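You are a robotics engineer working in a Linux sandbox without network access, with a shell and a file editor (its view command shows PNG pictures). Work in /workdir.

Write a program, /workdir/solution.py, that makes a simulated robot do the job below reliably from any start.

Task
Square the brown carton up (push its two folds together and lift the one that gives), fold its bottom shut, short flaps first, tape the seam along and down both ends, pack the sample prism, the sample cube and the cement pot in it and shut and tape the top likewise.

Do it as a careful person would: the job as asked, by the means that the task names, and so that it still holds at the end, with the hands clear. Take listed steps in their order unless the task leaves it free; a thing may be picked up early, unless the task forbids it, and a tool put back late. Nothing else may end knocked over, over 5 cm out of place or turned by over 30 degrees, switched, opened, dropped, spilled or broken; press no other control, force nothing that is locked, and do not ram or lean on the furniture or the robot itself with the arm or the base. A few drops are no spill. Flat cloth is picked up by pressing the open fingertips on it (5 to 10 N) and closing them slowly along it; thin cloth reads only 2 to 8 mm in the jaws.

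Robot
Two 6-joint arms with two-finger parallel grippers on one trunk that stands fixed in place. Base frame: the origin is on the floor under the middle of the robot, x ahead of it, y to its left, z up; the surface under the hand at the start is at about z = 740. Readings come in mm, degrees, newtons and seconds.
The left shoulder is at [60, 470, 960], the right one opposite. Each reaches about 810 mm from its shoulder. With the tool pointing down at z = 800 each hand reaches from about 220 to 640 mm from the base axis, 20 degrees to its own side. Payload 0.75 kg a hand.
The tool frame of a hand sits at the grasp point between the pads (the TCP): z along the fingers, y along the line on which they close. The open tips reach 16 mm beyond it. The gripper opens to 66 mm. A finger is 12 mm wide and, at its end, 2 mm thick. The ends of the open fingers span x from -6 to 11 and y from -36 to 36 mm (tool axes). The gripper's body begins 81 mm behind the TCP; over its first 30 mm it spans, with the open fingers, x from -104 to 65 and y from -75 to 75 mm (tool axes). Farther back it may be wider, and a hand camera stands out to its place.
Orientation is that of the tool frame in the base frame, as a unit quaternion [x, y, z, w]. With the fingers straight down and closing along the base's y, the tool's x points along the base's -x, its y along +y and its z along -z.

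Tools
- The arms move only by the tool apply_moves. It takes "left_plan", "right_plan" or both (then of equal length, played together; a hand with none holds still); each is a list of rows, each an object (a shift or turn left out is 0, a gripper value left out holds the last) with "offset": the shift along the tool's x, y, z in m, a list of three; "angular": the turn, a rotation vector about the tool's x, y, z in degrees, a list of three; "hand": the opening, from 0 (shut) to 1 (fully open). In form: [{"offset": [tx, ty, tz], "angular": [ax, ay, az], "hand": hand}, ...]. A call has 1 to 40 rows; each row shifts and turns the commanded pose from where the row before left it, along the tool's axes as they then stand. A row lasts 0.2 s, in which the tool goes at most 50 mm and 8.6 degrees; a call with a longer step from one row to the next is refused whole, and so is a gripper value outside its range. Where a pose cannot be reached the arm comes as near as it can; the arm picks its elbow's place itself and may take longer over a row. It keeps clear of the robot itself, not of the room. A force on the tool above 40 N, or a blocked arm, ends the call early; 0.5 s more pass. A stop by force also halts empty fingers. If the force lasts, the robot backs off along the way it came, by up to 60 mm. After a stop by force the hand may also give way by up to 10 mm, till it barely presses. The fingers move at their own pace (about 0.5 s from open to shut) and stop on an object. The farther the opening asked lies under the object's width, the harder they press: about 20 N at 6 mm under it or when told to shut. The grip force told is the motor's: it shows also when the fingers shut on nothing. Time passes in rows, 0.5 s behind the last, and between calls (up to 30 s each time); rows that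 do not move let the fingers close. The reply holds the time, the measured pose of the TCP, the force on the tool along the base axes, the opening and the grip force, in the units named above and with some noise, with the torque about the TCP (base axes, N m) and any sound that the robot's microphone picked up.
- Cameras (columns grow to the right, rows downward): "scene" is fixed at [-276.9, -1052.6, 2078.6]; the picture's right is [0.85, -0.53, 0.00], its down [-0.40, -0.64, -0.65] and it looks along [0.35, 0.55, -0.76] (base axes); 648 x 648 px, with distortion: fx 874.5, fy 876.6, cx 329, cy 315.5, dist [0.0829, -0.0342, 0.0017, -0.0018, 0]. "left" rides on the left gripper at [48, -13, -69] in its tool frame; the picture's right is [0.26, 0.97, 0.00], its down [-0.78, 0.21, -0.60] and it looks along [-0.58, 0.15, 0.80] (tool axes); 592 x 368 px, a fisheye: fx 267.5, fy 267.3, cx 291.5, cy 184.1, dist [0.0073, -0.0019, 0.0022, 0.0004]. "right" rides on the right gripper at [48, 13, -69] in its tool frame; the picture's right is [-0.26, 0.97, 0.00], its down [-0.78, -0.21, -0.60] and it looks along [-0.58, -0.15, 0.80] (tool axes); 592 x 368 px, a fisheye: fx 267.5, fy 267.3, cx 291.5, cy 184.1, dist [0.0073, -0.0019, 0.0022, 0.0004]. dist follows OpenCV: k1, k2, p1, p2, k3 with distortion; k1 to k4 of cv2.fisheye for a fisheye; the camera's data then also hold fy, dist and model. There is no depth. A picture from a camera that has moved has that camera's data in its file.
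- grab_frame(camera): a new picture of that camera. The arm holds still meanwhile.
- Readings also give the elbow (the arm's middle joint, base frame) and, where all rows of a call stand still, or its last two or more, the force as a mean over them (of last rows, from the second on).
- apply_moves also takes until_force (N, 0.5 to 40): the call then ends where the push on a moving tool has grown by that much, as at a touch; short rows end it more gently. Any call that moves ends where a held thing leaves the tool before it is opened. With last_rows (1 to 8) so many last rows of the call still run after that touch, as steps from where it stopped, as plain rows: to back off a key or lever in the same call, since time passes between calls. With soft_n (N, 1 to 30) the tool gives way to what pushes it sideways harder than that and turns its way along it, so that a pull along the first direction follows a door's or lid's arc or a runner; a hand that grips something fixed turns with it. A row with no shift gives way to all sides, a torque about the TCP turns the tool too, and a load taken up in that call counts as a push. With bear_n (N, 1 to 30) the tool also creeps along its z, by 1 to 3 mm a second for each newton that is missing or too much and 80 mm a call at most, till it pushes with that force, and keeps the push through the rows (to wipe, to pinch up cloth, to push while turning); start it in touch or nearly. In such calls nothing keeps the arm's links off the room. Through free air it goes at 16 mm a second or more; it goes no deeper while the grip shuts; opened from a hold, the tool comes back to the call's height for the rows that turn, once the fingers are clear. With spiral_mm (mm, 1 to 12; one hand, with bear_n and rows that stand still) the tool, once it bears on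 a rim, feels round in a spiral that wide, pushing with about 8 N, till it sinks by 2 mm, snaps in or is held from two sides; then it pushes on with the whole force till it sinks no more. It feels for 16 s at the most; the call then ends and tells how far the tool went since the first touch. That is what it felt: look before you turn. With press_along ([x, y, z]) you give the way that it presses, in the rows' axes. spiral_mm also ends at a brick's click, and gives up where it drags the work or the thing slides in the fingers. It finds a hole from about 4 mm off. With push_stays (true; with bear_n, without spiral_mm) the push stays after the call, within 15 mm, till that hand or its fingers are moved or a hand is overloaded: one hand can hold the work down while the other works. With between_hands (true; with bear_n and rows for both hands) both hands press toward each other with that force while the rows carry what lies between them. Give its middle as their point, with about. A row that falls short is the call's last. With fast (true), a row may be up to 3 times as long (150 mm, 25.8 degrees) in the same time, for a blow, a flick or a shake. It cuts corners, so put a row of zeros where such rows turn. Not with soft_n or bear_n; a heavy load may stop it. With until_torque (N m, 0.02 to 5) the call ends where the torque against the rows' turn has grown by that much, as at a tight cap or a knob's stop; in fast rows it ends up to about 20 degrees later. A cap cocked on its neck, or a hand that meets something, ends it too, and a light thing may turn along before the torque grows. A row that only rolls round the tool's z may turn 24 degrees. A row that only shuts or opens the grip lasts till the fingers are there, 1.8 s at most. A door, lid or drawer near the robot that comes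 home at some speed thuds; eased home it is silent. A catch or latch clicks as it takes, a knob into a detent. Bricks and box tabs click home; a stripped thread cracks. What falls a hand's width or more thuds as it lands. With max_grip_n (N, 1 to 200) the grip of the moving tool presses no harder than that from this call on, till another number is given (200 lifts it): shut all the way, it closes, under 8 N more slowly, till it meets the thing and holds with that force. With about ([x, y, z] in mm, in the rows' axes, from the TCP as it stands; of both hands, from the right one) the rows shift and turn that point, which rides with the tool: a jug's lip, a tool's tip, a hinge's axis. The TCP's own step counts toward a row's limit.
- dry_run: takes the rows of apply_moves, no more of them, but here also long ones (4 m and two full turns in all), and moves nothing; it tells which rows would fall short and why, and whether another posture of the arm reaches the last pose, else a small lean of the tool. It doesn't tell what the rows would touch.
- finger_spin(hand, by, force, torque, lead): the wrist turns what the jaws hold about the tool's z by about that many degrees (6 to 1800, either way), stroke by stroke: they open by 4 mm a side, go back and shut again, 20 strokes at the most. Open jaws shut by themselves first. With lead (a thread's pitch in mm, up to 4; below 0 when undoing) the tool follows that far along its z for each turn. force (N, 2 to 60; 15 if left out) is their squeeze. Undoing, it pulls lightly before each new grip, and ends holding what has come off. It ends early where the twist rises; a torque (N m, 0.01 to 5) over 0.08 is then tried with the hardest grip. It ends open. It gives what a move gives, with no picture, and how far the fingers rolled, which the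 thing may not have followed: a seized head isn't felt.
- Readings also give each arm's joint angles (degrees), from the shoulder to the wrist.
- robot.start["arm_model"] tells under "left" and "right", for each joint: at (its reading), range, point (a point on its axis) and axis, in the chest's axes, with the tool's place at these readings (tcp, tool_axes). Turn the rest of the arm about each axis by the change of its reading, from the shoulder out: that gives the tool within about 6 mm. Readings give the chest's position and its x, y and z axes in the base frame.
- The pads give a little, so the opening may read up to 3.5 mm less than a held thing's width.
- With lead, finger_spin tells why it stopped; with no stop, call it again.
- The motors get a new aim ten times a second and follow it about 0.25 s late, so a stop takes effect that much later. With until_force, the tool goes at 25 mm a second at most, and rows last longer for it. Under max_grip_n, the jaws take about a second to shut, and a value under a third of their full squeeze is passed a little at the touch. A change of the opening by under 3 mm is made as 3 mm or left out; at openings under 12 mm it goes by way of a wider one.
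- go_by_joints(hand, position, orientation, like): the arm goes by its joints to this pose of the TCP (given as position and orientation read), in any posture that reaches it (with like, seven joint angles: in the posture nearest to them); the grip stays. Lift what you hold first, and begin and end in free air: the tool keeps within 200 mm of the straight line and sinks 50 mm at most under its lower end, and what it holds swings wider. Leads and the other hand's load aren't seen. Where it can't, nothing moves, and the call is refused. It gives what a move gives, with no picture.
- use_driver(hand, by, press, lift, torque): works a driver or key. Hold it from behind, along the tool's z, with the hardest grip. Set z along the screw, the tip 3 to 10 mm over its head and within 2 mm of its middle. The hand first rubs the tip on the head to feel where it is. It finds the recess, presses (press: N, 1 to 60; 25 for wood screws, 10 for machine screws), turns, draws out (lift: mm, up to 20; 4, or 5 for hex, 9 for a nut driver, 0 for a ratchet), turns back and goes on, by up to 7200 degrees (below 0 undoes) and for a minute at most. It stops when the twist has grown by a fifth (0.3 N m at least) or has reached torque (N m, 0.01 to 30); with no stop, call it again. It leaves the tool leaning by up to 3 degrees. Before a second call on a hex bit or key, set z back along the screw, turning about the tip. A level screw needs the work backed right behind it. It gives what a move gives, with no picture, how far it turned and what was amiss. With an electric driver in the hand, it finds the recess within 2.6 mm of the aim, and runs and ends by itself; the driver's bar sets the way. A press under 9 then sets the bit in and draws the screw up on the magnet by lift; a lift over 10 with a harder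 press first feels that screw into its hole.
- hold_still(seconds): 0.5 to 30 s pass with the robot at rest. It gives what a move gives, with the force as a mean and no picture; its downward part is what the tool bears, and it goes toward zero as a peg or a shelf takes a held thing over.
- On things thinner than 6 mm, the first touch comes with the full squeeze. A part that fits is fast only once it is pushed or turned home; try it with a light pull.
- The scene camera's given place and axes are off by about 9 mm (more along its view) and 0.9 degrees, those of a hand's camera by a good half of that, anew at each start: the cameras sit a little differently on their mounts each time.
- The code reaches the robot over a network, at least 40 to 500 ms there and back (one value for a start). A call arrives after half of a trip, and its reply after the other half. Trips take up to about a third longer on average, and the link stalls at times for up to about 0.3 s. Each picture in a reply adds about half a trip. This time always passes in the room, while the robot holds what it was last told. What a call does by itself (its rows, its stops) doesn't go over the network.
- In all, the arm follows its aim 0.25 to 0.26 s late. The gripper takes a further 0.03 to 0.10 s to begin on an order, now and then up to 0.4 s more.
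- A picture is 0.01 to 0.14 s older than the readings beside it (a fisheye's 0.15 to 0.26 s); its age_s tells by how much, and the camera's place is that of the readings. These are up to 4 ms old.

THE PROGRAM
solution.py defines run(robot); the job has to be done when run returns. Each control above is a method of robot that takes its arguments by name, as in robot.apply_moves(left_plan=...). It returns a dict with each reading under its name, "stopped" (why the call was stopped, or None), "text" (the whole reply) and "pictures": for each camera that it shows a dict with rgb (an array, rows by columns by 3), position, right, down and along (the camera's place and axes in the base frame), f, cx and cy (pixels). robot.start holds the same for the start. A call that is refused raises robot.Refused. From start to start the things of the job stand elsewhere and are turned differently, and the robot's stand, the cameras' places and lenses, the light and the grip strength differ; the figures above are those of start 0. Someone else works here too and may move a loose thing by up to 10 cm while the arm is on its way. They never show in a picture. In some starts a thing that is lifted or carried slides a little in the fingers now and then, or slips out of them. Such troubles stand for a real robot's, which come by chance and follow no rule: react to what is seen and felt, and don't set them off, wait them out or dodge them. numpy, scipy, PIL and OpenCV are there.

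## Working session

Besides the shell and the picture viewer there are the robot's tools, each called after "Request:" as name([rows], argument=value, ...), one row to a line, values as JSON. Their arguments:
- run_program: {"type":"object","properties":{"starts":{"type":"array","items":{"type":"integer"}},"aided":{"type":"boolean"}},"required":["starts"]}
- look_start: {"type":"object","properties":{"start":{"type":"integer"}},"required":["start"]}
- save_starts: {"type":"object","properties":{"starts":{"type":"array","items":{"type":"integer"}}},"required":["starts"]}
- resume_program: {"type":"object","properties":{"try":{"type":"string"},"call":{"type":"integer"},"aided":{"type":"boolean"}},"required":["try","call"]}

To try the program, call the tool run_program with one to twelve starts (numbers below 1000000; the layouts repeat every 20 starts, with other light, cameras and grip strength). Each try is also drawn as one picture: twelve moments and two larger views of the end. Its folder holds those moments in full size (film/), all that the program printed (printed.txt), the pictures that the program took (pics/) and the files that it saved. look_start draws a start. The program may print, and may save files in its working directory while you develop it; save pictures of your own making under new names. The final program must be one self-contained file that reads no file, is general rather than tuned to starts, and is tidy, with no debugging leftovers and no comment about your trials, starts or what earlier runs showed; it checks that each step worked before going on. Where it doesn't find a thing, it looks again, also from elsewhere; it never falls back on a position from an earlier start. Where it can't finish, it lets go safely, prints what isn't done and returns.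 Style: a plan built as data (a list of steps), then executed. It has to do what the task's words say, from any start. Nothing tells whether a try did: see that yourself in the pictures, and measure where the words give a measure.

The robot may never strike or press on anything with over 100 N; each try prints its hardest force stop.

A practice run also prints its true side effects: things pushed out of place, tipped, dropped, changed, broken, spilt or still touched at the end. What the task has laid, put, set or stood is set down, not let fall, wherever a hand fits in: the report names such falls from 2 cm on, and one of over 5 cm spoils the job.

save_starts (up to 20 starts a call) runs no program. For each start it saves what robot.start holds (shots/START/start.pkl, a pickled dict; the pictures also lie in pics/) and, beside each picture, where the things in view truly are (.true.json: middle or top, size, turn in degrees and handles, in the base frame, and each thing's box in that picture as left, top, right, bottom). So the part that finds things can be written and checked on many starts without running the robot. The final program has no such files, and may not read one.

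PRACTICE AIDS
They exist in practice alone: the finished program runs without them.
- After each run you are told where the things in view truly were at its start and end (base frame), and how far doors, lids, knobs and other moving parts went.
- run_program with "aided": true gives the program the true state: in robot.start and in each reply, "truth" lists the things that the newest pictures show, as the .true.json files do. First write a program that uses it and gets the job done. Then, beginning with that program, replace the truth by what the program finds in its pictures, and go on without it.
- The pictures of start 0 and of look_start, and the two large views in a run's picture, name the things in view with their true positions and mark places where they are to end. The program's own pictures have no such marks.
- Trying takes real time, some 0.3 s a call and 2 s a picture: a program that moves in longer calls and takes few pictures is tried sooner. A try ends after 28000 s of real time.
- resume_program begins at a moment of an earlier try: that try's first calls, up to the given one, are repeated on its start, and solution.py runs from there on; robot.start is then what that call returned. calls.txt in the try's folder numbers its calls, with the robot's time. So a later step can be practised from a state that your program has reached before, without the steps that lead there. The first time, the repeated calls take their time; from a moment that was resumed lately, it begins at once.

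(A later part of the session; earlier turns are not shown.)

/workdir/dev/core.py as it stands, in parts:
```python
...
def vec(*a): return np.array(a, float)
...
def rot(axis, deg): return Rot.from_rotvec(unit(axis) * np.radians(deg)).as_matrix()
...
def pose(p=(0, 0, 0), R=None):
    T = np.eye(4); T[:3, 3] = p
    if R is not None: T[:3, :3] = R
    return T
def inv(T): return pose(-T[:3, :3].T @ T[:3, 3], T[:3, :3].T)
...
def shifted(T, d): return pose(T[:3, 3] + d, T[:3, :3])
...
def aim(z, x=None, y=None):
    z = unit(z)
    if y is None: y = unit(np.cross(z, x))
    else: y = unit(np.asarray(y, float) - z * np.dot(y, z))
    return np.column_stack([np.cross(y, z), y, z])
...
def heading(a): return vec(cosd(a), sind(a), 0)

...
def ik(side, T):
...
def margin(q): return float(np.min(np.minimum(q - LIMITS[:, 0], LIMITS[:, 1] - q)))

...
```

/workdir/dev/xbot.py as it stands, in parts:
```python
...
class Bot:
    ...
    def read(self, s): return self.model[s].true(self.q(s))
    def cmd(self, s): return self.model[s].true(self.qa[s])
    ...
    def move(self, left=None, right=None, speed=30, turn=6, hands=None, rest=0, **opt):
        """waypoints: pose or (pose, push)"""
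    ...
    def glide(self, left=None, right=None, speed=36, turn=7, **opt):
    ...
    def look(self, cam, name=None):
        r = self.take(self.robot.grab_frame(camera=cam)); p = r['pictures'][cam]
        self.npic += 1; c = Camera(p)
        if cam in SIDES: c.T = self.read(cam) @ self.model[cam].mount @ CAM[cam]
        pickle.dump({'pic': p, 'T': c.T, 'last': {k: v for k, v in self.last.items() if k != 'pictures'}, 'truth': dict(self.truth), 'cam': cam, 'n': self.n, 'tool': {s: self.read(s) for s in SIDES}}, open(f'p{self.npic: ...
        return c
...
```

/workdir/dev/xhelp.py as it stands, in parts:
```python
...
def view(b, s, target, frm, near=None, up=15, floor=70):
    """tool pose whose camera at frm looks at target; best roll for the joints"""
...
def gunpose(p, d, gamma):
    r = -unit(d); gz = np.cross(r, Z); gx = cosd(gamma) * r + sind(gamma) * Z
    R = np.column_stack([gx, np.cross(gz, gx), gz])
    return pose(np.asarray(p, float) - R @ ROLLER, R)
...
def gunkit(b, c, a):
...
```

```bash
cd /workdir; cat dev/xbot.py dev/xhelp.py dev/go dev/lg
```

```text
import re
class Bot:
    def __init__(self, robot, state=None):
        self.robot = robot; self.last = robot.start; self.n = 0; self.log = []; self.npic = 0
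        self.model = {s: Model(s, CALIB[START][s]) for s in SIDES}
        self.qa = {s: self.q(s) for s in SIDES}; self.qc = {s: self.q(s) + lead(s, self.q(s)) for s in SIDES}; self.push = {s: np.zeros(3) for s in SIDES}
        self.truth = {}; self.mem = {}
        if state:
            self.qc, self.qa, self.push = state['qc'], state['qa'], state['push']; self.n = state['n']; self.truth = state['truth']; self.mem = state['mem']
        self.out = open('log.txt', 'w')
        self.take(robot.start, 0)
    def say(self, *a): print(f'[{self.n}]', *a, file=self.out); self.out.flush()
    def take(self, r, dn=1):
        self.n += dn
        if 'left_position' in r: self.last = r
        if 'truth' in r:
            for t in r['truth']: self.truth[t['name'].replace('brown carton ', '')] = dict(t, time=self.n)
        self.log.append({'n': self.n, 'qc': dict(self.qc), 'qa': dict(self.qa), 'push': dict(self.push), 'truth': dict(self.truth), 'mem': dict(self.mem), 'r': {k: v for k, v in r.items() if k not in ('pictures', 'truth')}})
        extra = {k: v for k, v in r.items() if k not in ('text', 'truth', 'pictures', 'clock', 'taken', 'arm_model') and not k.startswith(('left_', 'right_', 'chest')) and 'allow a turn' not in k and k != 'stops so far' and v is not None}
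        extra = {k: str(v)[:110] for k, v in extra.items() if not k.startswith('stopped in')}
        if extra: self.say('  !', extra)
        return r
    def save(self): pickle.dump(self.log, open('log.pkl', 'wb'))
    def q(self, s): return np.delete(np.array(self.last[s + '_joint angles']), 2)
    def read(self, s): return self.model[s].true(self.q(s))
    def cmd(self, s): return self.model[s].true(self.qa[s])
    def force(self, s): return np.array(self.last.get(s + '_mean force', self.last[s + '_force']))
    def width(self, s): return self.last[s + '_width']
    def solve(self, s, T, near=None):
        q = self.model[s].joints(T, self.qa[s] if near is None else near)
        if q is None or margin(q) < 0.5: raise RuntimeError(f'{s} cannot reach {T[:3,3]} z {T[:3,2]} q {q}')
        return q
    def play(self, Q, hands=None, F=None, **opt):
        """Q: aimed joints per row; F: push per row"""
        n = max(len(p) for p in Q.values())
        for i in range(0, n, 40):
            plans = {}; hist = {}
            for s, p in Q.items():
                rows = []; A = fk(s, self.qc[s]); hist[s] = [(self.qa[s], self.qc[s], self.push[s])]
                for j in range(i, min(n, i + 40)):
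                    self.qa[s] = p[min(j, len(p) - 1)]
                    if F and s in F: self.push[s] = F[s][min(j, len(F[s]) - 1)]
                    qd = self.qa[s] + lead(s, self.qa[s], self.push[s]); w, q0 = self.mem.get('way' + s, (np.zeros(6), qd))
                    w = np.clip(w + np.clip((qd - q0) / .3, -.7, .7), -1, 1); self.mem['way' + s] = (w, qd)
                    self.qc[s] = self.qa[s] + lead(s, self.qa[s], self.push[s], .85 * w); B = fk(s, self.qc[s]); D = inv(A) @ B; A = B
                    row = {'offset': (D[:3, 3] / 1000).tolist(), 'angular': rotvec(D).tolist()}
                    if hands and s in hands: row['hand'] = float(hands[s])
                    rows.append(row); hist[s].append((self.qa[s], self.qc[s], self.push[s]))
                plans[s + '_plan'] = rows
            r = self.robot.apply_moves(**plans, **opt)
            short = any('out of reach' in k for k in r)
            if r['stopped'] or short or any(k in opt for k in ('soft_n', 'bear_n')):
                self.last = r
                m = re.search(r'row (\d+)', r['stopped'] or '')
                for s in Q:
                    if m and f'({s} hand)' not in r['stopped'] and 'bear_n' not in opt:
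                        self.qa[s], self.qc[s], self.push[s] = hist[s][int(m.group(1))]
                    elif m and "row's line" in r['stopped']:
                        k = int(m.group(1)); h0, h1 = hist[s][k - 1], hist[s][k]
                        a, c = fk(s, h0[1])[:3, 3], fk(s, h1[1])[:3, 3]; d = c - a
                        t = np.dot(np.array(r[s + '_position']) - a, d) / (d @ d) if d @ d > 1e-4 else 1
                        t = min(t, 1)
                        self.qa[s], self.qc[s], self.push[s] = [x + t * (y - x) for x, y in zip(h0, h1)]
                    else:
                        self.qc[s] = self.q(s); self.qa[s] = self.qc[s] - lead(s, self.qc[s]); self.push[s] = np.zeros(3)
            self.take(r)
            if r['stopped'] or short: return r
        return r
    def move(self, left=None, right=None, speed=30, turn=6, hands=None, rest=0, **opt):
        """waypoints: pose or (pose, push)"""
        tg = {s: (T if isinstance(T, list) else [T]) for s, T in (('left', left), ('right', right)) if T is not None}
        tg = {s: [(w[0], np.array(w[1], float)) if isinstance(w, tuple) else (w, np.zeros(3)) for w in v] for s, v in tg.items()}
        m = max(len(v) for v in tg.values()); Q = {s: [self.qa[s]] for s in tg}; F = {s: [] for s in tg}; cur = {s: (self.cmd(s), self.push[s]) for s in tg}
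        for k in range(m):
            nx = {s: v[min(k, len(v) - 1)] for s, v in tg.items()}
            n = max(1, *[int(np.ceil(max((gap(cur[s][0], nx[s][0])[0] + np.linalg.norm(cur[s][1] - nx[s][1])) / speed, gap(cur[s][0], nx[s][0])[1] / turn) - 1e-6)) for s in tg])
            for s in tg:
                for i in range(n):
                    t = (i + 1) / n
                    q = self.solve(s, blend(cur[s][0], nx[s][0], t), Q[s][-1])
                    if np.abs(q - Q[s][-1]).max() > 30: raise RuntimeError(f'{s} jump {Q[s][-1]} {q}')
                    Q[s].append(q); F[s].append(cur[s][1] + t * (nx[s][1] - cur[s][1]))
            cur = nx
        return self.play({s: v[1:] + [v[-1]] * rest for s, v in Q.items()}, hands, F, **opt)
    def glide(self, left=None, right=None, speed=36, turn=7, **opt):
        tg = {s: np.array(q, float) for s, q in (('left', left), ('right', right)) if q is not None}
        tg = {s: q if q.ndim == 1 else self.solve(s, q, vec(*self.qa[s][:3], 0, 60, 0)) for s, q in tg.items()}
        n = 1
        while True:
            Q = {s: np.linspace(self.qa[s], tg[s], n + 1) for s in tg}
            g = np.array([gap(a, c) for s in tg for a, c in zip(fk(s, Q[s]), fk(s, Q[s])[1:])])
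            if g[:, 0].max() <= speed and g[:, 1].max() <= turn and max(np.abs(tg[s] - self.qa[s]).max() for s in tg) / n <= 10: break
            n += 1
        return self.play({s: list(p[1:]) + [p[-1]] for s, p in Q.items()}, F={s: [np.zeros(3)] for s in tg}, **opt)
    def grip(self, s, opening, **opt): return self.play({s: [self.qa[s]] * 3}, {s: opening}, **opt)
    def joints(self, s, q):
        q = np.array(q, float)
        if q.ndim == 2: q = self.solve(s, q)
        self.qa[s] = q; self.qc[s] = q + lead(s, q); self.push[s] = np.zeros(3); T = fk(s, self.qc[s])
        return self.take(self.robot.go_by_joints(hand=s, position=T[:3, 3].tolist(), orientation=Rot.from_matrix(T[:3, :3]).as_quat().tolist(), like=np.insert(self.qc[s], 2, 0).tolist()))
    def wait(self, t): return self.take(self.robot.hold_still(seconds=t))
    def look(self, cam, name=None):
        r = self.take(self.robot.grab_frame(camera=cam)); p = r['pictures'][cam]
        self.npic += 1; c = Camera(p)
        if cam in SIDES: c.T = self.read(cam) @ self.model[cam].mount @ CAM[cam]
        pickle.dump({'pic': p, 'T': c.T, 'last': {k: v for k, v in self.last.items() if k != 'pictures'}, 'truth': dict(self.truth), 'cam': cam, 'n': self.n, 'tool': {s: self.read(s) for s in SIDES}}, open(f'p{self.npic:03d}_{name or cam}.pkl', 'wb'))
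        return c
    def status(self, tag='', sides=SIDES):
        o = [tag]
        for s in sides:
            o.append(f"{s[0].upper()} p{np.round(self.read(s)[:3,3]).astype(int)} e{self.read(s)[:3,3]-self.cmd(s)[:3,3]} F{self.force(s)} w{self.width(s):.0f}")
        self.say(*o)
    def wall(self):
        t = self.truth
        k = max(('right wall', 'left wall', 'back wall'), key=lambda k: t[k]['time'] if k in t else -1)
        return (180 - t[k]['now'] if k == 'back wall' else t[k]['now']), t[k]['time'] == self.n
    def carton(self, tag=''):
        t = self.truth; g = lambda n: (str(int(t[n]['now'])) + ('' if t[n]['time'] == self.n else '?')) if n in t else '-'
        c = t.get('brown carton', {}); w, live = self.wall()
        self.say(tag, '' if c.get('time') == self.n else 'OLD', 'carton', *[int(x) for x in c.get('centre')], 'yaw', c.get('yaw'), 'tilt', c.get('tilt'), 'walls', round(w, 1), '' if live else '?', 'bot LRFB', *[g(k + ' bottom flap') for k in ('left', 'right', 'front', 'back')], 'top', *[g(k + ' top flap') for k in ('left', 'right', 'front', 'back')])
    def servo(self, s, T, F=np.zeros(3), axes=(0, 1, 2), n=3):
        A = T.copy()
        for i in range(n):
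            self.move(**{s: (A, F)}, rest=1, speed=10)
            e = self.read(s)[:3, 3] - T[:3, 3]; e = np.array([e[k] if k in axes else 0 for k in range(3)])
            if np.linalg.norm(e) < .7: break
            A = shifted(A, -e)
        return A[:3, 3] - T[:3, 3]
def run(robot):
    b = Bot(robot, globals().get('STATE'))
    try: main(b)
    except Exception:
        import traceback; b.say(traceback.format_exc()); print(traceback.format_exc()[-600:])
    b.save()
CAM = {s: pose((48, 12.7*SIGN[s], -70), aim((-0.577, -0.1535*SIGN[s], 0.802), x=(-0.257*SIGN[s], 0.966, 0))) for s in SIDES}
PARK = vec(0, -20, 90, 0, 100, 0)
BODY = np.array([(x, y, z) for x in (-104, 65) for y in (-75, 75) for z in (-81, -130)] + [(0, 36, 16), (0, -36, 16), (-120, 0, -130)], float)
def tip(p, h, el, roll=0, at=(0, 0, 16)):
    """tool pointing along heading h (vector), el degrees down; its point `at` at p"""
    z = unit(h) * cosd(el) - Z * sind(el)
    R = aim(z, y=np.cross(Z, h)) @ rot(Z, roll)
    return pose(np.asarray(p, float) - R @ vec(*at), R)
def view(b, s, target, frm, near=None, up=15, floor=70):
    """tool pose whose camera at frm looks at target; best roll for the joints"""
    z = unit(np.asarray(target, float) - frm); best = None
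    for r in range(0, 360, 15):
        R = aim(z, x=np.cross(z, Z) if abs(z[2]) < .99 else X); R = np.column_stack([R[:, 0], R[:, 1], z]) @ rot(Z, r) @ rot(X, -up)
        T = pose(frm, R) @ inv(b.model[s].mount @ CAM[s]); low = apply(T, BODY)[:, 2].min()
        for q in ik(s, inv(b.model[s].base) @ T):
            q = q - b.model[s].x[:6]
            if margin(q) < 5 or low < TABLE + floor: continue
            c = np.abs(q - (b.qa[s] if near is None else near)) @ vec(1, 1, 1, 1, 1, .5) - T[2, 3] * 0.5
            if best is None or c < best[0]: best = (c, q)
    if best is None: raise RuntimeError(f'no view {frm}')
    return best[1]
ROLLER = vec(141, -52, 29)
def gunpose(p, d, gamma):
    r = -unit(d); gz = np.cross(r, Z); gx = cosd(gamma) * r + sind(gamma) * Z
    R = np.column_stack([gx, np.cross(gz, gx), gz])
    return pose(np.asarray(p, float) - R @ ROLLER, R)
def gunsay(b, tag=''):
    g = b.truth.get('blue tape gun'); G = b.read('right') @ b.mem['hold']
    b.say(tag, 'gun', {k: v for k, v in g.items() if k in ('centre', 'yaw', 'tilt', 'handles', 'time')}, 'model', apply(G, (0, 0, 29)), apply(G, (-93, -17, 29)))
def truehold(b):
    """gun in the right tool, from the truth; gy is taken along the closing axis"""
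    if globals().get('DRY'):
        if b.read('right')[2, 3] > 1000 and abs(b.mem['hold'][2, 0]) < .9: b.mem['hold'] = pose((27, 17, 88), aim(-X, x=Z))
        return
    g = b.truth['blue tape gun']; T = b.read('right'); c = apply(inv(T), g['centre']); h = apply(inv(T), g['handles'][0])
    gy = Y * np.sign(b.mem['hold'][1, 1]); d = c - h; gx = unit(d - gy * (d @ gy))
    R = np.column_stack([gx, gy, np.cross(gx, gy)]) @ rot(Z, np.degrees(np.arcsin(d @ gy / 94.5) - np.arcsin(17 / 94.5)))
    b.mem['hold'] = pose(c - R @ vec(0, 0, 29), R)
    b.say('hold: handle at', h, 'pivot', round(np.degrees(np.arctan2(gx[0], gx[2])), 1), 'in plane', round(np.degrees(np.arcsin(d @ gy / 94.5) - np.arcsin(17 / 94.5)), 1), 'roller', apply(T @ b.mem['hold'], ROLLER), 'F', b.force('right'), '' if g['time'] == b.n else 'OLD')
def boxtruth(b, up):
    """box frame from the truth: x along the long walls (to the right wall), z to the top flaps"""
    t = b.truth; P = lambda k: np.array(t[k]['centre'], float)
    return {k: (t[k]['centre'], t[k]['time'] == b.n) for k in t if 'wall' in k or k == 'brown carton'}
def pinch(B, side, az, tilt, at=(0, 0), half=124, roll=0):
    """B: x = pinch axis to the right, z up at the start"""
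    s = SIGN[side]; out = rot(X, az) @ Z
    z = -s * X * cosd(tilt) - out * sind(tilt)
    R = aim(z, x=-out) @ rot(Z, roll)
    return B @ pose(vec(s * half, *at) - R @ vec(2.5, 0, 16), R)
def config(b, s, T, k):
    q = ik(s, inv(b.model[s].base) @ T)[k] - b.model[s].x[:6]
    return q
def compliance(s, q):
    J = jacobian(s, q)[:3]
    return 1000 * J @ np.diag(np.radians(1) / STIFF) @ J.T
def track(b, path, ts, gain=.7, tol=7, fmax=14, F0=None, tries=4, show=True):
    """path(t) -> {side: pose}; the push is integrated from the error"""
    F = {s: b.push[s].copy() for s in path(ts[0])}
    for t in ts:
        g = path(t)
        for k in range(tries):
            r = b.move(**{s: (g[s], F[s]) for s in g}, speed=10, rest=0)
            e = {s: b.read(s)[:3, 3] - g[s][:3, 3] for s in g}
            if show: b.say(t, *[f'{s[0].upper()} e{e[s]} F{F[s]}' for s in g]); b.carton()
            for s in g:
                F[s] = F[s] - gain * np.linalg.solve(compliance(s, b.qa[s]) + .5 * np.eye(3), e[s])
                F[s] *= min(1, fmax / np.linalg.norm(F[s]))
            if max(np.linalg.norm(v) for v in e.values()) < tol: break
    return F
def gunkit(b, c, a):
    truehold(b); H = b.mem['hold']
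    AT['right'] = apply(H, ROLLER); LOAD['right'] = (4, apply(H, (15, -5, 22)))
    def W(al, z, g, n=0):
        while True:
            T = gunpose(c + al*a + z*Z + n * np.cross(Z, a), a, g) @ inv(H)
            if np.linalg.norm(T[:3, 3] - HAND * T[:3, 2] - apply(b.model['right'].base, shoulder('right'))) < 598: return T
            g += 1
    def st(tag):
        say = b.say; b.say = lambda *x: None; truehold(b); b.say = say
        G = b.read('right') @ b.mem['hold']; p = apply(G, ROLLER) - c; t = b.truth['brown carton']; D = rotvec(inv(H) @ b.mem['hold'])
        b.say(tag, 'roller', vec(p @ a, p @ np.cross(Z, a), p[2]), 'gamma', round(np.degrees(np.arctan2(G[2, 0], -G[:3, 0] @ a))), 'slip', D, 'F', b.force('right'), 'box', [int(x) for x in t['centre']], t['yaw'], [int(b.truth[k + ' bottom flap']['now']) for k in ('front', 'back')])
    return W, st
#!/bin/bash
cd /workdir; python3 dev/mk.py "$@" && timeout 120 python3 dev/dry.py
#!/bin/bash
cd /workdir; cat $(ls -d runs/* | tail -1)/log.txt
```

```bash
cd /workdir; cat dev/x31.py; echo ------; cat dev/x32.py; echo ------; cat dev/mk.py dev/dry.py dev/show.py
```

```text
START = 14
def main(b):
    c = vec(380.5, -93.5, 881.5); a = heading(-99); n = np.cross(Z, a)
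    say = b.say
    def go(al, z, g, F):
        b.say = lambda *x: None; W, st = gunkit(b, c, a); b.say = say
        b.move(right=(W(al, z, g), F), speed=4, turn=2, rest=2); st((al, z))
        p = apply(b.read('right') @ b.mem['hold'], ROLLER) - c
        return p @ a, p[2]
    for al, z, g, F in ((100, 70, -45, -4*Z), (112, 70, -38, -4*Z), (124, 69, -35, -3*Z), (132, 67, -35, -2*Z), (139, 62, -35, -1*Z), (141, 54, -35, 0*a), (137, 52, -35, -3*a), (133, 52, -35, -5*a), (131, 52, -35, -6*a), (131, 46, -35, -6*a), (131, 38, -35, -6*a), (131, 28, -35, -6*a), (131, 16, -35, -6*a), (131, 4, -35, -6*a)):
        p = go(al, z, g, F)
        if z < 50 and p[1] > 62: return
    for g in (-42, -47, -52, -57): go(134, 4, g, -3*a)
    go(170, 0, -50, 0*a); go(330, 12, -50, 0*a); b.look('scene')
------
START = 14
def main(b):
    L = b.cmd('left')
    b.move(left=shifted(L, vec(-10, 10, 25)), speed=10); L = tip(vec(386, -88, 941), heading(-55), 45, roll=90, at=(2.5, 0, 16))
    b.move(left=[shifted(L, vec(-10, 10, 25)), L, (L, -12*Z)], speed=10)
    L = shifted(L, vec(-50, -55, 0)); b.move(left=(L, vec(-3, -3, -12)), speed=5); b.move(left=(shifted(L, -8*X), -12*Z), speed=5); b.look('scene'); b.carton()
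    t = b.truth; c = (vec(*t['right wall']['centre']) + vec(*t['left wall']['centre'])) / 2 if not globals().get('DRY') else vec(336, -143, 881); c[2] = 881.5
    a = heading(t['brown carton']['yaw']); n = np.cross(Z, a); b.say(c, t['left wall']['time'], t['right wall']['time'])
    c = vec(*t['brown carton']['centre']) + 86.9 * n + 3.4 * a if not globals().get('DRY') else c; c[2] = 881.5; b.say(c)
    W, st = gunkit(b, c, a); H = b.mem['hold']; st('')
    b.say(b.mem['hold'])
    b.move(right=[W(260, 150, -60, 30), W(60, 200, -45, 60), W(-150, 110, -45, 30)], speed=20, turn=4); st('')
    b.move(right=[W(-152, z, g) for z, g in ((70, -55), (40, -66), (15, -75), (0, -78))], speed=8, turn=3, rest=2); st('off')
    for al, z, g, F in ((-136, 0, -78, 0*a), (-126, 0, -78, 3*a), (-116, 0, -78, 5*a), (-116, 15, -74, 5*a), (-116, 30, -69, 5*a), (-116, 45, -64, 5*a), (-116, 58, -60, 4*a - 2*Z), (-108, 63, -58, 2*a - 5*Z), (-90, 65, -58, 1*a - 6*Z)):
        b.move(right=(W(al, z, g), F), speed=5, turn=2, rest=2); st((al, z))
    for z in (90, 120, 150, 180, 210):
        b.move(right=W(-90, z, -45), speed=8, turn=2, rest=2); st(z)
    b.move(right=[W(60, 210, -45, 60), W(300, 150, -70, 30)], speed=20, turn=4)
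    G = pose((414, -606, 740), rot(Z, 10)); gx = G[:3, 0]; foot = apply(G, (141, -52, 0))
    def P(th):
        R = G[:3, :3] @ rot(Y, th); return pose(foot - R @ vec(141 + 12 * sind(th), -52, 0), R) @ vec(-76, -17, 28, 1)
    def T(th, tilt): return tip(P(th)[:3], -gx, 90 + tilt, roll=180, at=(2, 0, 11))
    b.move(right=shifted(T(60, 30), 40*Z), speed=20, turn=5); b.move(right=T(60, 30), speed=5, rest=2); truehold(b)
    b.grip('right', 0, max_grip_n=12); LOAD['right'] = (2, 0*Z)
    for th, tilt in ((45, 20), (30, 10), (15, 0), (5, 0), (0, 0)):
        b.move(right=T(th, tilt), speed=6, turn=3, rest=2); truehold(b)
    LOAD['right'] = (0, 0*Z); b.move(right=T(0, 0), rest=2)
    b.grip('right', 1); b.move(right=shifted(T(0, 0), 150*Z), speed=15)
    b.move(left=shifted(b.cmd('left'), vec(-12, 12, 25)), speed=6); b.move(left=shifted(b.cmd('left'), vec(-60, 150, 40)))
    b.glide(left=view(b, 'left', c + 20*Z - 120*a, vec(300, 150, 1000), up=25)); b.look('left'); b.look('scene')
------
#!/usr/bin/env python3
"""mk.py exp.py [try [call]]: builds solution.py from core, xbot, helpers and the experiment"""
import sys, pickle, glob, os
os.chdir('/workdir')
src = ''.join(open(f'dev/{f}.py').read() for f in ('core', 'calib', 'xbot', 'xhelp'))
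src += open('dev/' + sys.argv[1]).read()
if len(sys.argv) > 2:
    d = glob.glob(f'runs/{int(sys.argv[2]):03d}_*')[0]
    log = pickle.load(open(d + '/log.pkl', 'rb'))
    e = log[-1] if len(sys.argv) < 4 else [x for x in log if x['n'] == int(sys.argv[3])][-1]
    src += f"\nSTATE = pickle.loads({pickle.dumps({k: e[k] for k in ('n', 'qc', 'qa', 'push', 'truth', 'mem')})!r})\n"
    print(d, 'call', e['n'])
open('solution.py', 'w').write(src)
#!/usr/bin/env python3
"""dry.py: runs solution.py on a fake robot that follows its commands (checks reach)"""
import sys, os, pickle, glob, numpy as np
os.chdir('/workdir/tmp')
G = {'DRY': 1}; exec(open('../solution.py').read(), G)
S = G['START']; st = pickle.load(open(f'../shots/{S}/start.pkl', 'rb'))
tr = pickle.load(open(f'../dev/truth{S}.pkl', 'rb'))
class Fake:
    class Refused(Exception): pass
    def __init__(self):
        self.start = dict(st)
        self.q = {s: np.delete(np.array(st[s + '_joint angles']), 2) for s in G['SIDES']}
        if 'STATE' in G: self.q = dict(G['STATE']['qa']); self.start = self.reply()
        else: self.start['truth'] = tr
        self.T = {s: G['fk'](s, G['STATE']['qc'][s] if 'STATE' in G else self.q[s] + G['lead'](s, self.q[s])) for s in self.q}
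    def reply(self):
        r = {k: v for k, v in st.items() if k not in ('pictures', 'truth')}; r['stopped'] = None
        for s, q in self.q.items():
            r[s + '_joint angles'] = np.insert(q, 2, 0).tolist(); r[s + '_position'] = G['fk'](s, q)[:3, 3].tolist()
        return r
    def apply_moves(self, left_plan=None, right_plan=None, **o):
        for s, p in (('left', left_plan), ('right', right_plan)):
            for row in p or []:
                d = np.array(row.get('offset', (0, 0, 0))) * 1000; a = np.array(row.get('angular', (0, 0, 0)), float)
                assert np.linalg.norm(d) <= 50 and np.linalg.norm(a) <= 8.6, f'step {d} {a}'
                self.T[s] = self.T[s] @ G['pose'](d, G['from_rotvec'](a))
                q = G['Model'](s).joints(self.T[s], self.q[s]); assert q is not None, 'reach'
                self.q[s] = q - G['lead'](s, q)
        return self.reply()
    def go_by_joints(self, hand, position, orientation, like):
        q = np.delete(np.array(like), 2); self.T[hand] = G['fk'](hand, q); self.q[hand] = q - G['lead'](hand, q); return self.reply()
    def hold_still(self, seconds): return self.reply()
    def grab_frame(self, camera): return {'pictures': {camera: st['pictures'][camera]}}
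G['run'](Fake())
for f in glob.glob('p[0-9]*.pkl'): os.remove(f)
#!/usr/bin/env python3
"""show.py try [pattern or indices] : montage of the saved pictures -> tmp/s.png"""
import sys, pickle, glob, numpy as np, cv2
import os
if os.path.exists('/workdir/tmp/s.png'): os.remove('/workdir/tmp/s.png')
d = glob.glob(f'/workdir/runs/{int(sys.argv[1]):03d}_*')[0]
fs = sorted(glob.glob(d + '/p[0-9]*.pkl'))
args = sys.argv[2:]; scale = 1; cols = None; crop = None
sel = []
for a in args:
    if a.startswith('x'): scale = float(a[1:])
    elif a.startswith('c') and a[1:].isdigit(): cols = int(a[1:])
    elif a.startswith('@'): crop = [int(v) for v in a[1:].split(',')]
    elif a.isdigit(): sel += [f for f in fs if int(f.split('/')[-1][1:4]) == int(a)]
    elif '-' in a and a.replace('-', '').isdigit():
        lo, hi = map(int, a.split('-')); sel += [f for f in fs if lo <= int(f.split('/')[-1][1:4]) <= hi]
    else: sel += [f for f in fs if a in f.split('/')[-1]]
fs = sel or fs
ims = []
for f in fs:
    e = pickle.load(open(f, 'rb')); im = e['pic']['rgb'][:, :, ::-1].copy()
    if crop: im = im[crop[1]:crop[3], crop[0]:crop[2]]
    im = cv2.resize(im, None, fx=scale, fy=scale, interpolation=cv2.INTER_CUBIC if scale > 1 else cv2.INTER_AREA)
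    cv2.putText(im, f.split('/')[-1][1:-4] + f" [{e['n']}]", (5, 16), 0, 0.5, (0, 255, 255), 1); ims.append(im)
W = (cols or max(1, int(1900 / max(i.shape[1] for i in ims)))) * max(i.shape[1] for i in ims)
rows = [[]]
for im in ims:
    if sum(i.shape[1] for i in rows[-1]) + im.shape[1] > W: rows.append([])
    rows[-1].append(im)
W = max(sum(i.shape[1] for i in r) for r in rows)
out = []
for r in rows:
    h = max(i.shape[0] for i in r); c = np.zeros((h, W, 3), np.uint8); x = 0
    for i in r: c[:i.shape[0], x:x + i.shape[1]] = i; x += i.shape[1]
    out.append(c)
cv2.imwrite('/workdir/tmp/s.png', np.vstack(out))
```

```bash
cd /workdir; sed -i 's/W(260, 150, -60, 30), W(60, 200, -45, 60), W(-150, 110, -45, 30)/W(260, 130, -75, 60), W(60, 130, -70, 60), W(-150, 110, -55, 20)/; s/W(60, 210, -45, 60), W(300, 150, -70, 30)/W(60, 170, -70, 60), W(300, 150, -80, 60)/' dev/x32.py; dev/go x32.py 45 180; cat tmp/log.txt | tail -30
```

```text
runs/045_start14 call 180
Traceback (most recent call last):
  File "<string>", line 275, in run
  File "<string>", line 372, in main
  File "<string>", line 224, in move
  File "<string>", line 175, in solve
RuntimeError: right cannot reach [ 359.8 -445.9 1232.9] z [-0.   0.4 -0.9] q [ -7.2   0.8  58.2  22.9 125.6  12. ]

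[185]  OLD carton 300 -76 881 yaw -96.0 tilt 90 walls 87.8 ? bot LRFB 92? 93? 90? 90? top 0? 0? 0? 1?
[185] [ 336.  -143.   881.5] 180 180
[185] [ 336.  -143.   881.5]
[185]  roller [274.9  22.3  11.9] gamma -50 slip [0. 0. 0.] F [-1.1  1.2 -0.1] box [300, -76, 881] -96.0 [90, 90]
[185] [[-0.1 -0.  -1.  20.1]
 [-0.1  1.   0.   7. ]
 [ 1.   0.1 -0.1 98.1]
 [ 0.   0.   0.   1. ]]
[185] Traceback (most recent call last):
  File "<string>", line 275, in run
  File "<string>", line 372, in main
  File "<string>", line 224, in move
  File "<string>", line 175, in solve
RuntimeError: right cannot reach [ 359.8 -445.9 1232.9] z [-0.   0.4 -0.9] q [ -7.2   0.8  58.2  22.9 125.6  12. ]
```

```bash
cd /workdir; sed -i 's/W(260, 130, -75, 60), W(60, 130, -70, 60), W(-150, 110, -55, 20)/W(260, 100, -35, 60), W(60, 100, -42, 70), W(-150, 100, -52, 20)/; s/W(60, 170, -70, 60), W(300, 150, -80, 60)/W(60, 120, -35, 70), W(300, 100, -35, 70)/; s/for z in (90, 120, 150, 180, 210):/for z, g in ((90, -50), (120, -42), (150, -36), (180, -30), (200, -28)):/; s/W(-90, z, -45)/W(-90, z, g)/' dev/x32.py; dev/go x32.py 45 180; cat tmp/log.txt | tail -3
```

```text
runs/045_start14 call 180
Traceback (most recent call last):
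  File "<string>", line 275, in run
  File "<string>", line 372, in main
  File "<string>", line 224, in move
  File "<string>", line 175, in solve
RuntimeError: right cannot reach [ 350.1 -580.  1145.1] z [ 0.   0.9 -0.5] q [-41.5   9.4  81.7  47.  127.4 -22.1]

  File "<string>", line 175, in solve
RuntimeError: right cannot reach [ 350.1 -580.  1145.1] z [ 0.   0.9 -0.5] q [-41.5   9.4  81.7  47.  127.4 -22.1]
```

```bash
cd /workdir; cat > tmp/t.py <<'E'
import sys; sys.path.insert(0,'dev')
exec(open('dev/core.py').read()); exec(open('dev/xhelp.py').read())
H = pose((20,7,98), aim(-X, x=Z) @ rot(Y,3.5))
c = vec(336,-143,881.5); a = heading(-96)
for z in (100,130,170):
  print('z',z)
  for al in (-150,-90,0,60,130,200,260,330):
    o=[]
    for g in range(-90,-10,10):
        T = gunpose(c+al*a+z*Z+50*np.cross(Z,a), a, g) @ inv(H)
        q = ik('right',T)
        o.append(f"{margin(q[0]):5.0f}" if q else '    -')
    print(f'{al:5d}', *o)
E
python3 tmp/t.py
```

```text
z 100
 -150     -     -     -    28    49    61    67    59
  -90     -     -     -    33    48    56    58    54
    0     -     -    20    33    41    43    41    37
   60     -     7    21    30    33    33    30    26
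  130    -1    11    20    24    24    22    19    16
  200     5    12    16    17    15    12    10     8
  260     7    11    12    10     8     6     3     1
  330     8     8     7     4     1    -2    -4    -6
z 130
 -150     -     -     -     -    43    57    64    63
  -90     -     -     -    25    42    51    55    53
    0     -     -     8    27    36    39    38    35
   60     -     -    13    24    29    29    27    24
  130     -     2    13    18    20    18    16    13
  200    -5     4     9    11    11     9     7     5
  260    -1     3     5     5     3     2    -0    -2
  330     1     1     0    -2    -4    -6    -8    -9
z 170
 -150     -     -     -     -    33    50    59    62
  -90     -     -     -     -    34    45    50    50
    0     -     -     -    16    28    34    34    32
   60     -     -     -    15    22    24    23    21
  130     -     -    -0    10    13    14    12    10
  200     -     -    -2     3     4     4     2     1
  260     -   -10    -5    -3    -3    -4    -5    -6
  330   -13   -12   -11   -11   -11   -12   -12   -13
```

```bash
cd /workdir; sed -i 's/W(260, 100, -35, 60)/W(260, 95, -60, 60)/; s/W(300, 100, -35, 70)/W(200, 100, -60, 70), W(300, 70, -70, 70)/' dev/x32.py; dev/go x32.py 45 180; cat tmp/log.txt | tail -3
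```

```text
runs/045_start14 call 180
[199] 150 roller [-88.8  -2.9 151.2] gamma -36 slip [0. 0. 0.] F [-1.1  1.2 -0.1] box [300, -76, 881] -96.0 [90, 90]
[200] 180 roller [-89.1  -2.8 181.1] gamma -30 slip [0. 0. 0.] F [-1.1  1.2 -0.1] box [300, -76, 881] -96.0 [90, 90]
[201] 200 roller [-89.5  -1.4 204.4] gamma -28 slip [0. 0. 0.] F [-1.1  1.2 -0.1] box [300, -76, 881] -96.0 [90, 90]
```

Request:
resume_program(try="runs/045_start14", call=180, aided=true)

```text
start 14: the program ran to its end; ended at 359 s after 38 calls; force stops 0; side effects: none; picture: runs/046_start14/film.png
truly, at the start (base frame, mm): brown carton middle [400.0, -165.0, 742.0], turned -90.0 degrees; sample prism middle [536.0, 168.0, 760.0], turned -50.0 degrees; brown carton inside top [350.0, -165.0, 828.0], turned -90.0 degrees; sample cube middle [318.0, 72.0, 765.0], turned -53.0 degrees; cement pot middle [417.0, 162.0, 763.0], turned 175.0 degrees; brown carton back wall middle [400.0, -335.0, 752.0], turned to 178.0 degrees (shut 90.0, open 0.0); brown carton right wall middle [400.0, -370.0, 745.0], turned to 2.0 degrees (shut 90.0, open 0.0); brown carton back top flap middle [499.0, -335.0, 752.0], turned to 0.0 degrees (shut 90.0, open 0.0); brown carton back bottom flap middle [301.0, -335.0, 752.0], turned to 0.0 degrees (shut 90.0, open 0.0); brown carton right top flap middle [495.0, -370.0, 745.0], turned to -0.0 degrees (shut 90.0, open 0.0); brown carton right bottom flap middle [305.0, -370.0, 745.0], turned to -0.0 degrees (shut 90.0, open 0.0); brown carton left wall middle [400.0, -130.0, 749.0], turned to 2.0 degrees (shut 90.0, open 0.0); brown carton front top flap middle [499.0, -165.0, 742.0], turned to 0.0 degrees (shut 90.0, open 0.0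); brown carton front bottom flap middle [301.0, -165.0, 742.0], turned to 0.0 degrees (shut 90.0, open 0.0); brown carton left top flap middle [495.0, -130.0, 749.0], turned to 0.0 degrees (shut 90.0, open 0.0); brown carton left bottom flap middle [305.0, -130.0, 749.0], turned to 0.0 degrees (shut 90.0, open 0.0)
truly, at the end (base frame, mm): brown carton middle [236.0, -118.0, 881.0], turned -100.0 degrees; sample prism middle [536.0, 168.0, 760.0], turned -50.0 degrees; brown carton inside top [322.0, -132.0, 931.0], turned -100.0 degrees; sample cube middle [309.0, 72.0, 765.0], turned -60.0 degrees; cement pot middle [417.0, 162.0, 763.0], turned 175.0 degrees; brown carton left wall middle [342.0, -15.0, 881.0], turned to 87.9 degrees (shut 90.0, open 0.0); brown carton left bottom flap middle [333.0, -57.0, 931.0], turned to 92.6 degrees (shut 90.0, open 0.0); blue tape gun middle [424.0, -607.0, 769.0], turned 10.0 degrees; brown carton front bottom flap middle [279.0, -125.0, 937.0], turned to 90.1 degrees (shut 90.0, open 0.0); brown carton left top flap middle [342.0, -16.0, 787.0], turned to 1.0 degrees (shut 90.0, open 0.0); brown carton back bottom flap middle [364.0, -146.0, 937.0], turned to 90.4 degrees (shut 90.0, open 0.0); brown carton back wall middle [406.0, -153.0, 881.0], turned to 92.1 degrees (shut 90.0, open 0.0); brown carton front top flap middle [237.0, -118.0, 783.0], turned to 1.8 degrees (shut 90.0, open 0.0); brown carton right bottom flap middle [309.0, -213.0, 931.0], turned to 93.2 degrees (shut 90.0, open 0.0); brown carton back top flap middle [407.0, -153.0, 783.0], turned to -1.0 degrees (shut 90.0, open 0.0); brown carton right wall middle [301.0, -255.0, 881.0], turned to 87.9 degrees (shut 90.0, open 0.0)
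truly, parts that move: brown carton back wall turns from 90 (shut) to 0 (open) degrees: 178 at the start, 92.1 to 178 on the way, 92.1 at the end; brown carton right wall turns from 90 (shut) to 0 (open) degrees: 2 at the start, 2 to 87.9 on the way, 87.9 at the end; brown carton back top flap turns from 90 (shut) to 0 (open) degrees: 0 at the start, -2 to 2.1 on the way, -1 at the end; brown carton back bottom flap turns from 90 (shut) to 0 (open) degrees: 0 at the start, 0 to 90.4 on the way, 90.4 at the end; brown carton right top flap turns from 90 (shut) to 0 (open) degrees: -0 at the start, -0 to -0 on the way, -0 at the end; brown carton right bottom flap turns from 90 (shut) to 0 (open) degrees: -0 at the start, -0 to 93.3 on the way, 93.2 at the end; brown carton left wall turns from 90 (shut) to 0 (open) degrees: 2 at the start, 2 to 87.9 on the way, 87.9 at the end; brown carton front top flap turns from 90 (shut) to 0 (open) degrees: 0 at the start, -0.9 to 11.4 on the way, 1.8 at the end
```

```bash
cd /workdir; dev/lg | cut -c1-200; python3 dev/show.py 46
```

```text
[185]   carton 241 -127 880 yaw -99.0 tilt 90 walls 87.7  bot LRFB 92 93 90 90 top 1 0 10 -2?
[185] [ 327.  -143.5  881.5] 185 185
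[185] [ 326.3 -144.   881.5]
[185] hold: handle at [0.2 0.3 1. ] pivot -5.6 in plane -6.5 roller [ 330.  -420.6  892.4] F [-0.6  2.2 -5.8] 
[185]  roller [272.6  46.9  10.9] gamma -50 slip [0. 0. 0.] F [-0.6  2.2 -5.8] box [241, -127, 880] -99.0 [90, 90]
[185] [[-0.1 -0.  -1.  19.8]
 [-0.1  1.   0.   6.6]
 [ 1.   0.1 -0.1 98.3]
 [ 0.   0.   0.   1. ]]
[186]  roller [-150.8   16.4  102.1] gamma -51 slip [-0.   0.2  0.4] F [-3.8 -3.3 -7.6] box [241, -127, 880] -99.0 [90, 90]
[187] off roller [-151.1   -1.9    1.8] gamma -75 slip [-0.   0.3  0.4] F [-1.4 -2.1 -4. ] box [241, -127, 880] -99.0 [90, 90]
[188] (-136, 0) roller [-136.    -1.5    2.3] gamma -76 slip [-0.   0.1  0.5] F [-3.  -4.  -7.4] box [241, -127, 880] -99.0 [90, 90]
[189] (-126, 0) roller [-137.6    3.8   -5.3] gamma -74 slip [ 0.  -0.1  4.8] F [ 6.2  9.3 -0.1] box [241, -127, 880] -99.0 [90, 90]
[190] (-116, 0) roller [-139.3    4.2   -2.7] gamma -72 slip [ 0.  -0.3  7.1] F [ 6.6 12.6 -0.1] box [241, -127, 880] -99.0 [90, 90]
[191] (-116, 15) roller [-139.7    7.4   15.4] gamma -67 slip [ 0.  -0.3  7.7] F [ 6.2 10.4  0.1] box [241, -127, 880] -99.0 [90, 90]
[192] (-116, 30) roller [-139.     4.    30.5] gamma -62 slip [-0.   0.2  7.6] F [ 6.1 10.3 -0.8] box [241, -127, 880] -99.0 [90, 90]
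[193] (-116, 45) roller [-138.8    1.8   48.7] gamma -57 slip [-0.   0.   7.6] F [ 4.8  8.9 -1.1] box [241, -127, 880] -99.0 [90, 90]
[194] (-116, 58) roller [-139.5    1.3   60.2] gamma -54 slip [-0.   0.1  7.8] F [ 5.1  8.8 -1.3] box [240, -127, 880] -99.0 [90, 90]
[195] (-108, 63) roller [-140.5    0.8   67.3] gamma -50 slip [ 0.1 -1.5  9.2] F [ 5.8 10.1 -1. ] box [240, -127, 880] -99.0 [90, 90]
[196] (-90, 65) roller [-130.3   -2.4   71.6] gamma -48 slip [ 0.  -1.8 10.8] F [ 5.2 10.5 -1.6] box [240, -127, 880] -99.0 [90, 90]
[197] 90 roller [-115.1   -2.3  103. ] gamma -43 slip [ 0.  -0.6  6.7] F [ 3.8  4.1 -1.7] box [240, -127, 880] -99.0 [90, 90]
[198] 120 roller [-108.9    4.4  134.6] gamma -36 slip [ 0.1 -1.3  6. ] F [ 3.9  2.5 -2.1] box [240, -127, 880] -99.0 [90, 90]
[199] 150 roller [-105.1    2.9  165.1] gamma -31 slip [ 0.1 -1.2  5.7] F [ 4.2  2.  -1.9] box [240, -127, 880] -99.0 [90, 90]
[200] 180 roller [-104.2    3.4  196.1] gamma -24 slip [ 0.1 -0.8  6. ] F [ 3.8  1.4 -2.6] box [240, -127, 880] -99.0 [90, 90]
[201] 200 roller [-101.9    1.   214.4] gamma -23 slip [ 0.1 -0.9  5.6] F [ 0.9  1.1 -6.4] box [240, -127, 880] -99.0 [90, 90]
[204] hold: handle at [1.3 0.6 5.9] pivot -4.7 in plane -0.4 roller [ 603.5 -629.8  765.9] F [ 0.6  0.2 -2.2] 
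[206] hold: handle at [5.4 0.2 6.2] pivot -26.8 in plane -1.1 roller [ 589.6 -632.9  763.8] F [ 5.  -1.4 -3.2] 
[207] hold: handle at [7.5 0.4 7.7] pivot -50.9 in plane -0.6 roller [ 582.6 -633.3  767.6] F [-0.1 -0.4  0.1] 
[208] hold: handle at [ 9.4  0.8 11.4] pivot -75.8 in plane -0.5 roller [ 575.6 -634.6  770. ] F [ 1.1 -0.9 -0.1] 
[209] hold: handle at [ 9.6  0.3 11.6] pivot -85.0 in plane -0.2 roller [ 572.1 -634.3  767.2] F [ 0.9 -0.2  0.2] 
[210] hold: handle at [10.1  0.6 12.3] pivot -89.9 in plane -0.2 roller [ 571.6 -635.5  769.3] F [-0.5  0.   7.7] 
```

View /workdir/tmp/s.png

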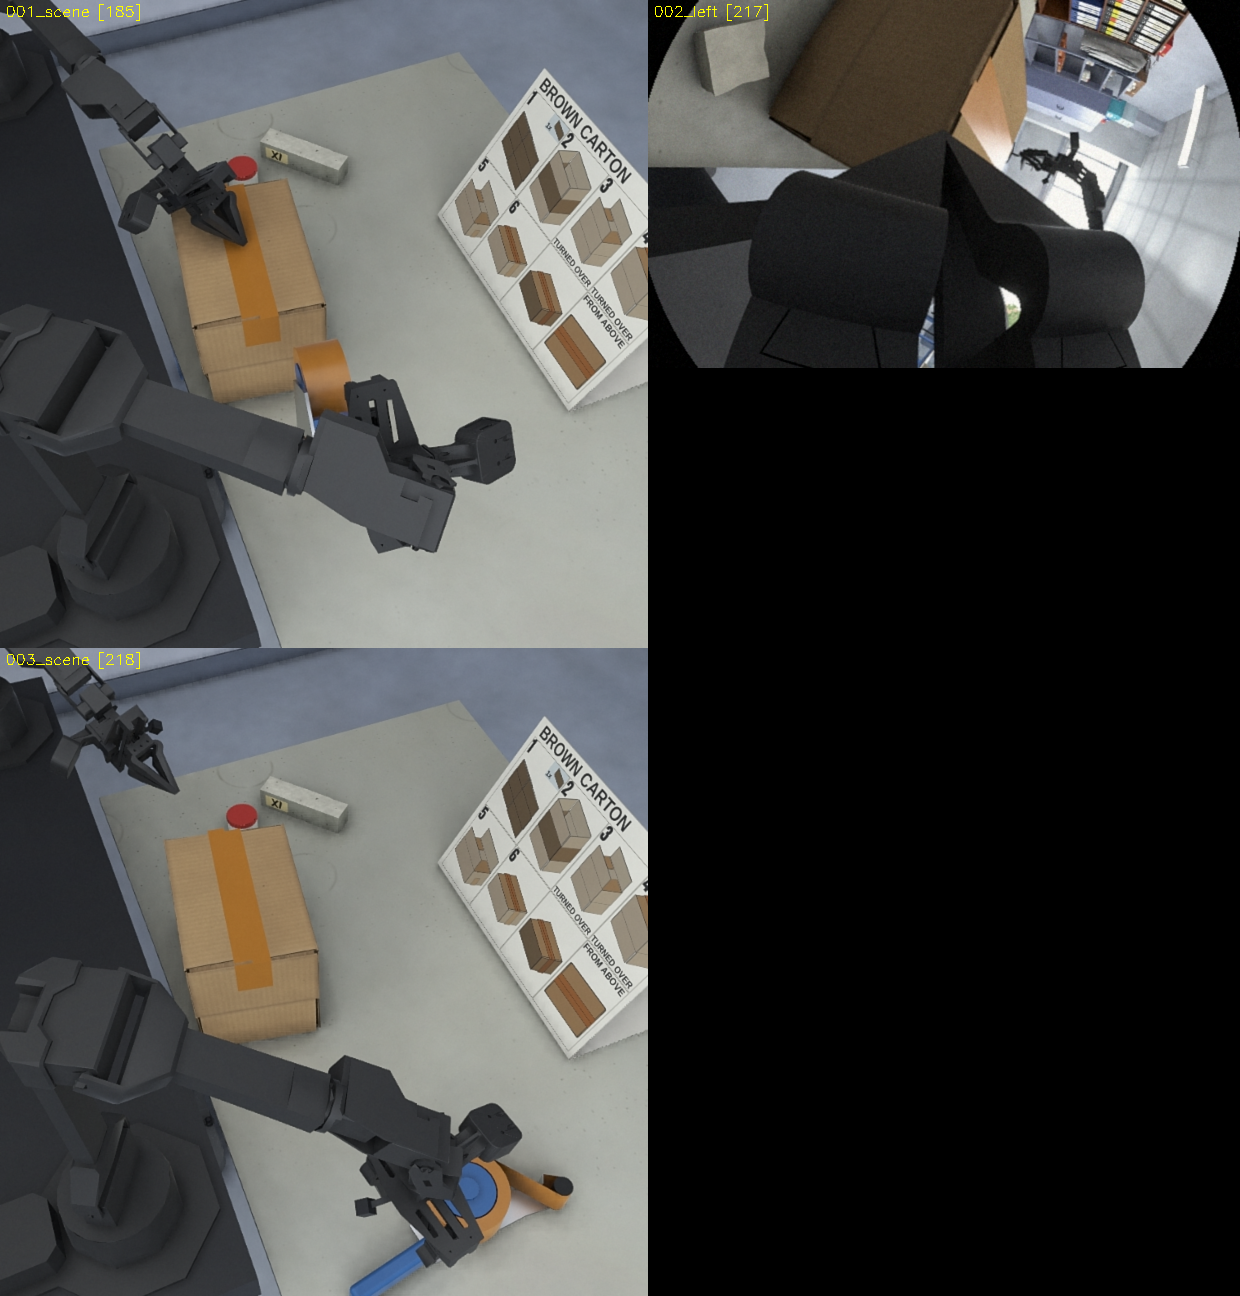

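```bash
cd /workdir; cat > dev/x33.py <<'E'
START = 14
def main(b):
    c = vec(326.3, -144, 881.5); a = heading(-99); n = np.cross(Z, a)
    W, st = gunkit(b, c, a)
    b.move(right=[W(-152, z, g) for z, g in ((70, -55), (40, -70))], speed=8, turn=3, rest=2); st('off')
    for al, z, g, F in ((-126, 35, -72, 3*a), (-116, 35, -72, 5*a), (-116, 35, -72, 5*a), (-116, 45, -69, 5*a), (-116, 56, -65, 4*a - 1*Z), (-112, 62, -62, 3*a - 3*Z), (-104, 65, -60, 2*a - 5*Z), (-94, 66, -60, 1*a - 6*Z), (-80, 66, -60, -7*Z), (-60, 66, -60, -7*Z)):
        b.move(right=(W(al, z, g), F), speed=5, turn=2, rest=2); st((al, z))
    b.move(left=shifted(b.cmd('left'), vec(-12, 12, 25)), speed=6); b.move(left=shifted(b.cmd('left'), vec(-60, 150, 40)))
    b.move(right=(W(-10, 66, -60), -7*Z), speed=5, turn=2, rest=2); st('top')
    b.move(right=W(-10, 100, -55), speed=8); b.look('scene')
    b.move(right=W(-70, 100, -55, 40), speed=8)
    for al in (-70, -40, -10, 20, 50):
        b.move(right=(W(al, 66, -60, 40), -7*Z), speed=5, turn=2, rest=2); st(al)
    b.move(right=[W(50, 100, -55, 40), W(200, 100, -55, 40)], speed=10)
    b.glide(left=view(b, 'left', c + 40*Z - 120*a, vec(330, 150, 1000), up=20)); b.look('left'); b.look('scene')
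E
dev/go x33.py 46 186
```

```text
runs/046_start14 call 186
```

Request:
resume_program(try="runs/046_start14", call=186, aided=true)

```text
start 14: the program ran to its end; ended at 345 s after 26 calls; force stops 1, the hardest at 40 N; side effects: sp gun is still touched; picture: runs/047_start14/film.png
truly, at the start (base frame, mm): brown carton middle [400.0, -165.0, 742.0], turned -90.0 degrees; sample prism middle [536.0, 168.0, 760.0], turned -50.0 degrees; brown carton inside top [350.0, -165.0, 828.0], turned -90.0 degrees; sample cube middle [318.0, 72.0, 765.0], turned -53.0 degrees; cement pot middle [417.0, 162.0, 763.0], turned 175.0 degrees; brown carton back wall middle [400.0, -335.0, 752.0], turned to 178.0 degrees (shut 90.0, open 0.0); brown carton right wall middle [400.0, -370.0, 745.0], turned to 2.0 degrees (shut 90.0, open 0.0); brown carton back top flap middle [499.0, -335.0, 752.0], turned to 0.0 degrees (shut 90.0, open 0.0); brown carton back bottom flap middle [301.0, -335.0, 752.0], turned to 0.0 degrees (shut 90.0, open 0.0); brown carton right top flap middle [495.0, -370.0, 745.0], turned to -0.0 degrees (shut 90.0, open 0.0); brown carton right bottom flap middle [305.0, -370.0, 745.0], turned to -0.0 degrees (shut 90.0, open 0.0); brown carton left wall middle [400.0, -130.0, 749.0], turned to 2.0 degrees (shut 90.0, open 0.0); brown carton front top flap middle [499.0, -165.0, 742.0], turned to 0.0 degrees (shut 90.0, open 0.0); brown carton front bottom flap middle [301.0, -165.0, 742.0], turned to 0.0 degrees (shut 90.0, open 0.0); brown carton left top flap middle [495.0, -130.0, 749.0], turned to 0.0 degrees (shut 90.0, open 0.0); brown carton left bottom flap middle [305.0, -130.0, 749.0], turned to 0.0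 degrees (shut 90.0, open 0.0)
truly, at the end (base frame, mm): brown carton middle [234.0, -45.0, 881.0], turned -86.0 degrees; sample prism middle [536.0, 168.0, 760.0], turned -50.0 degrees; brown carton inside top [320.0, -38.0, 931.0], turned -86.0 degrees; brown carton left bottom flap middle [313.0, 37.0, 931.0], turned to 92.4 degrees (shut 90.0, open 0.0); brown carton back bottom flap middle [364.0, -41.0, 937.0], turned to 90.2 degrees (shut 90.0, open 0.0); brown carton left wall middle [312.0, 80.0, 881.0], turned to 87.8 degrees (shut 90.0, open 0.0); blue tape gun middle [307.0, -343.0, 1106.0], turned 99.0 degrees; brown carton front bottom flap middle [277.0, -41.0, 937.0], turned to 90.3 degrees (shut 90.0, open 0.0); brown carton back wall middle [407.0, -38.0, 881.0], turned to 92.2 degrees (shut 90.0, open 0.0); brown carton right bottom flap middle [328.0, -120.0, 931.0], turned to 92.8 degrees (shut 90.0, open 0.0); brown carton right wall middle [330.0, -163.0, 881.0], turned to 87.8 degrees (shut 90.0, open 0.0); brown carton front top flap middle [234.0, -45.0, 783.0], turned to 0.5 degrees (shut 90.0, open 0.0); brown carton right top flap middle [329.0, -163.0, 787.0], turned to 0.2 degrees (shut 90.0, open 0.0)
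truly, parts that move: brown carton back wall turns from 90 (shut) to 0 (open) degrees: 178 at the start, 92.2 to 178 on the way, 92.2 at the end; brown carton right wall turns from 90 (shut) to 0 (open) degrees: 2 at the start, 2 to 87.8 on the way, 87.8 at the end; brown carton back top flap turns from 90 (shut) to 0 (open) degrees: 0 at the start, -2 to 1.8 on the way, 1.5 at the end; brown carton back bottom flap turns from 90 (shut) to 0 (open) degrees: 0 at the start, 0 to 90.4 on the way, 90.2 at the end; brown carton right top flap turns from 90 (shut) to 0 (open) degrees: -0 at the start, -0 to 0.2 on the way, 0.2 at the end; brown carton right bottom flap turns from 90 (shut) to 0 (open) degrees: -0 at the start, -0 to 93.3 on the way, 92.8 at the end; brown carton left wall turns from 90 (shut) to 0 (open) degrees: 2 at the start, 2 to 87.8 on the way, 87.8 at the end; brown carton front top flap turns from 90 (shut) to 0 (open) degrees: 0 at the start, -0.8 to 13.8 on the way, 0.5 at the end
```

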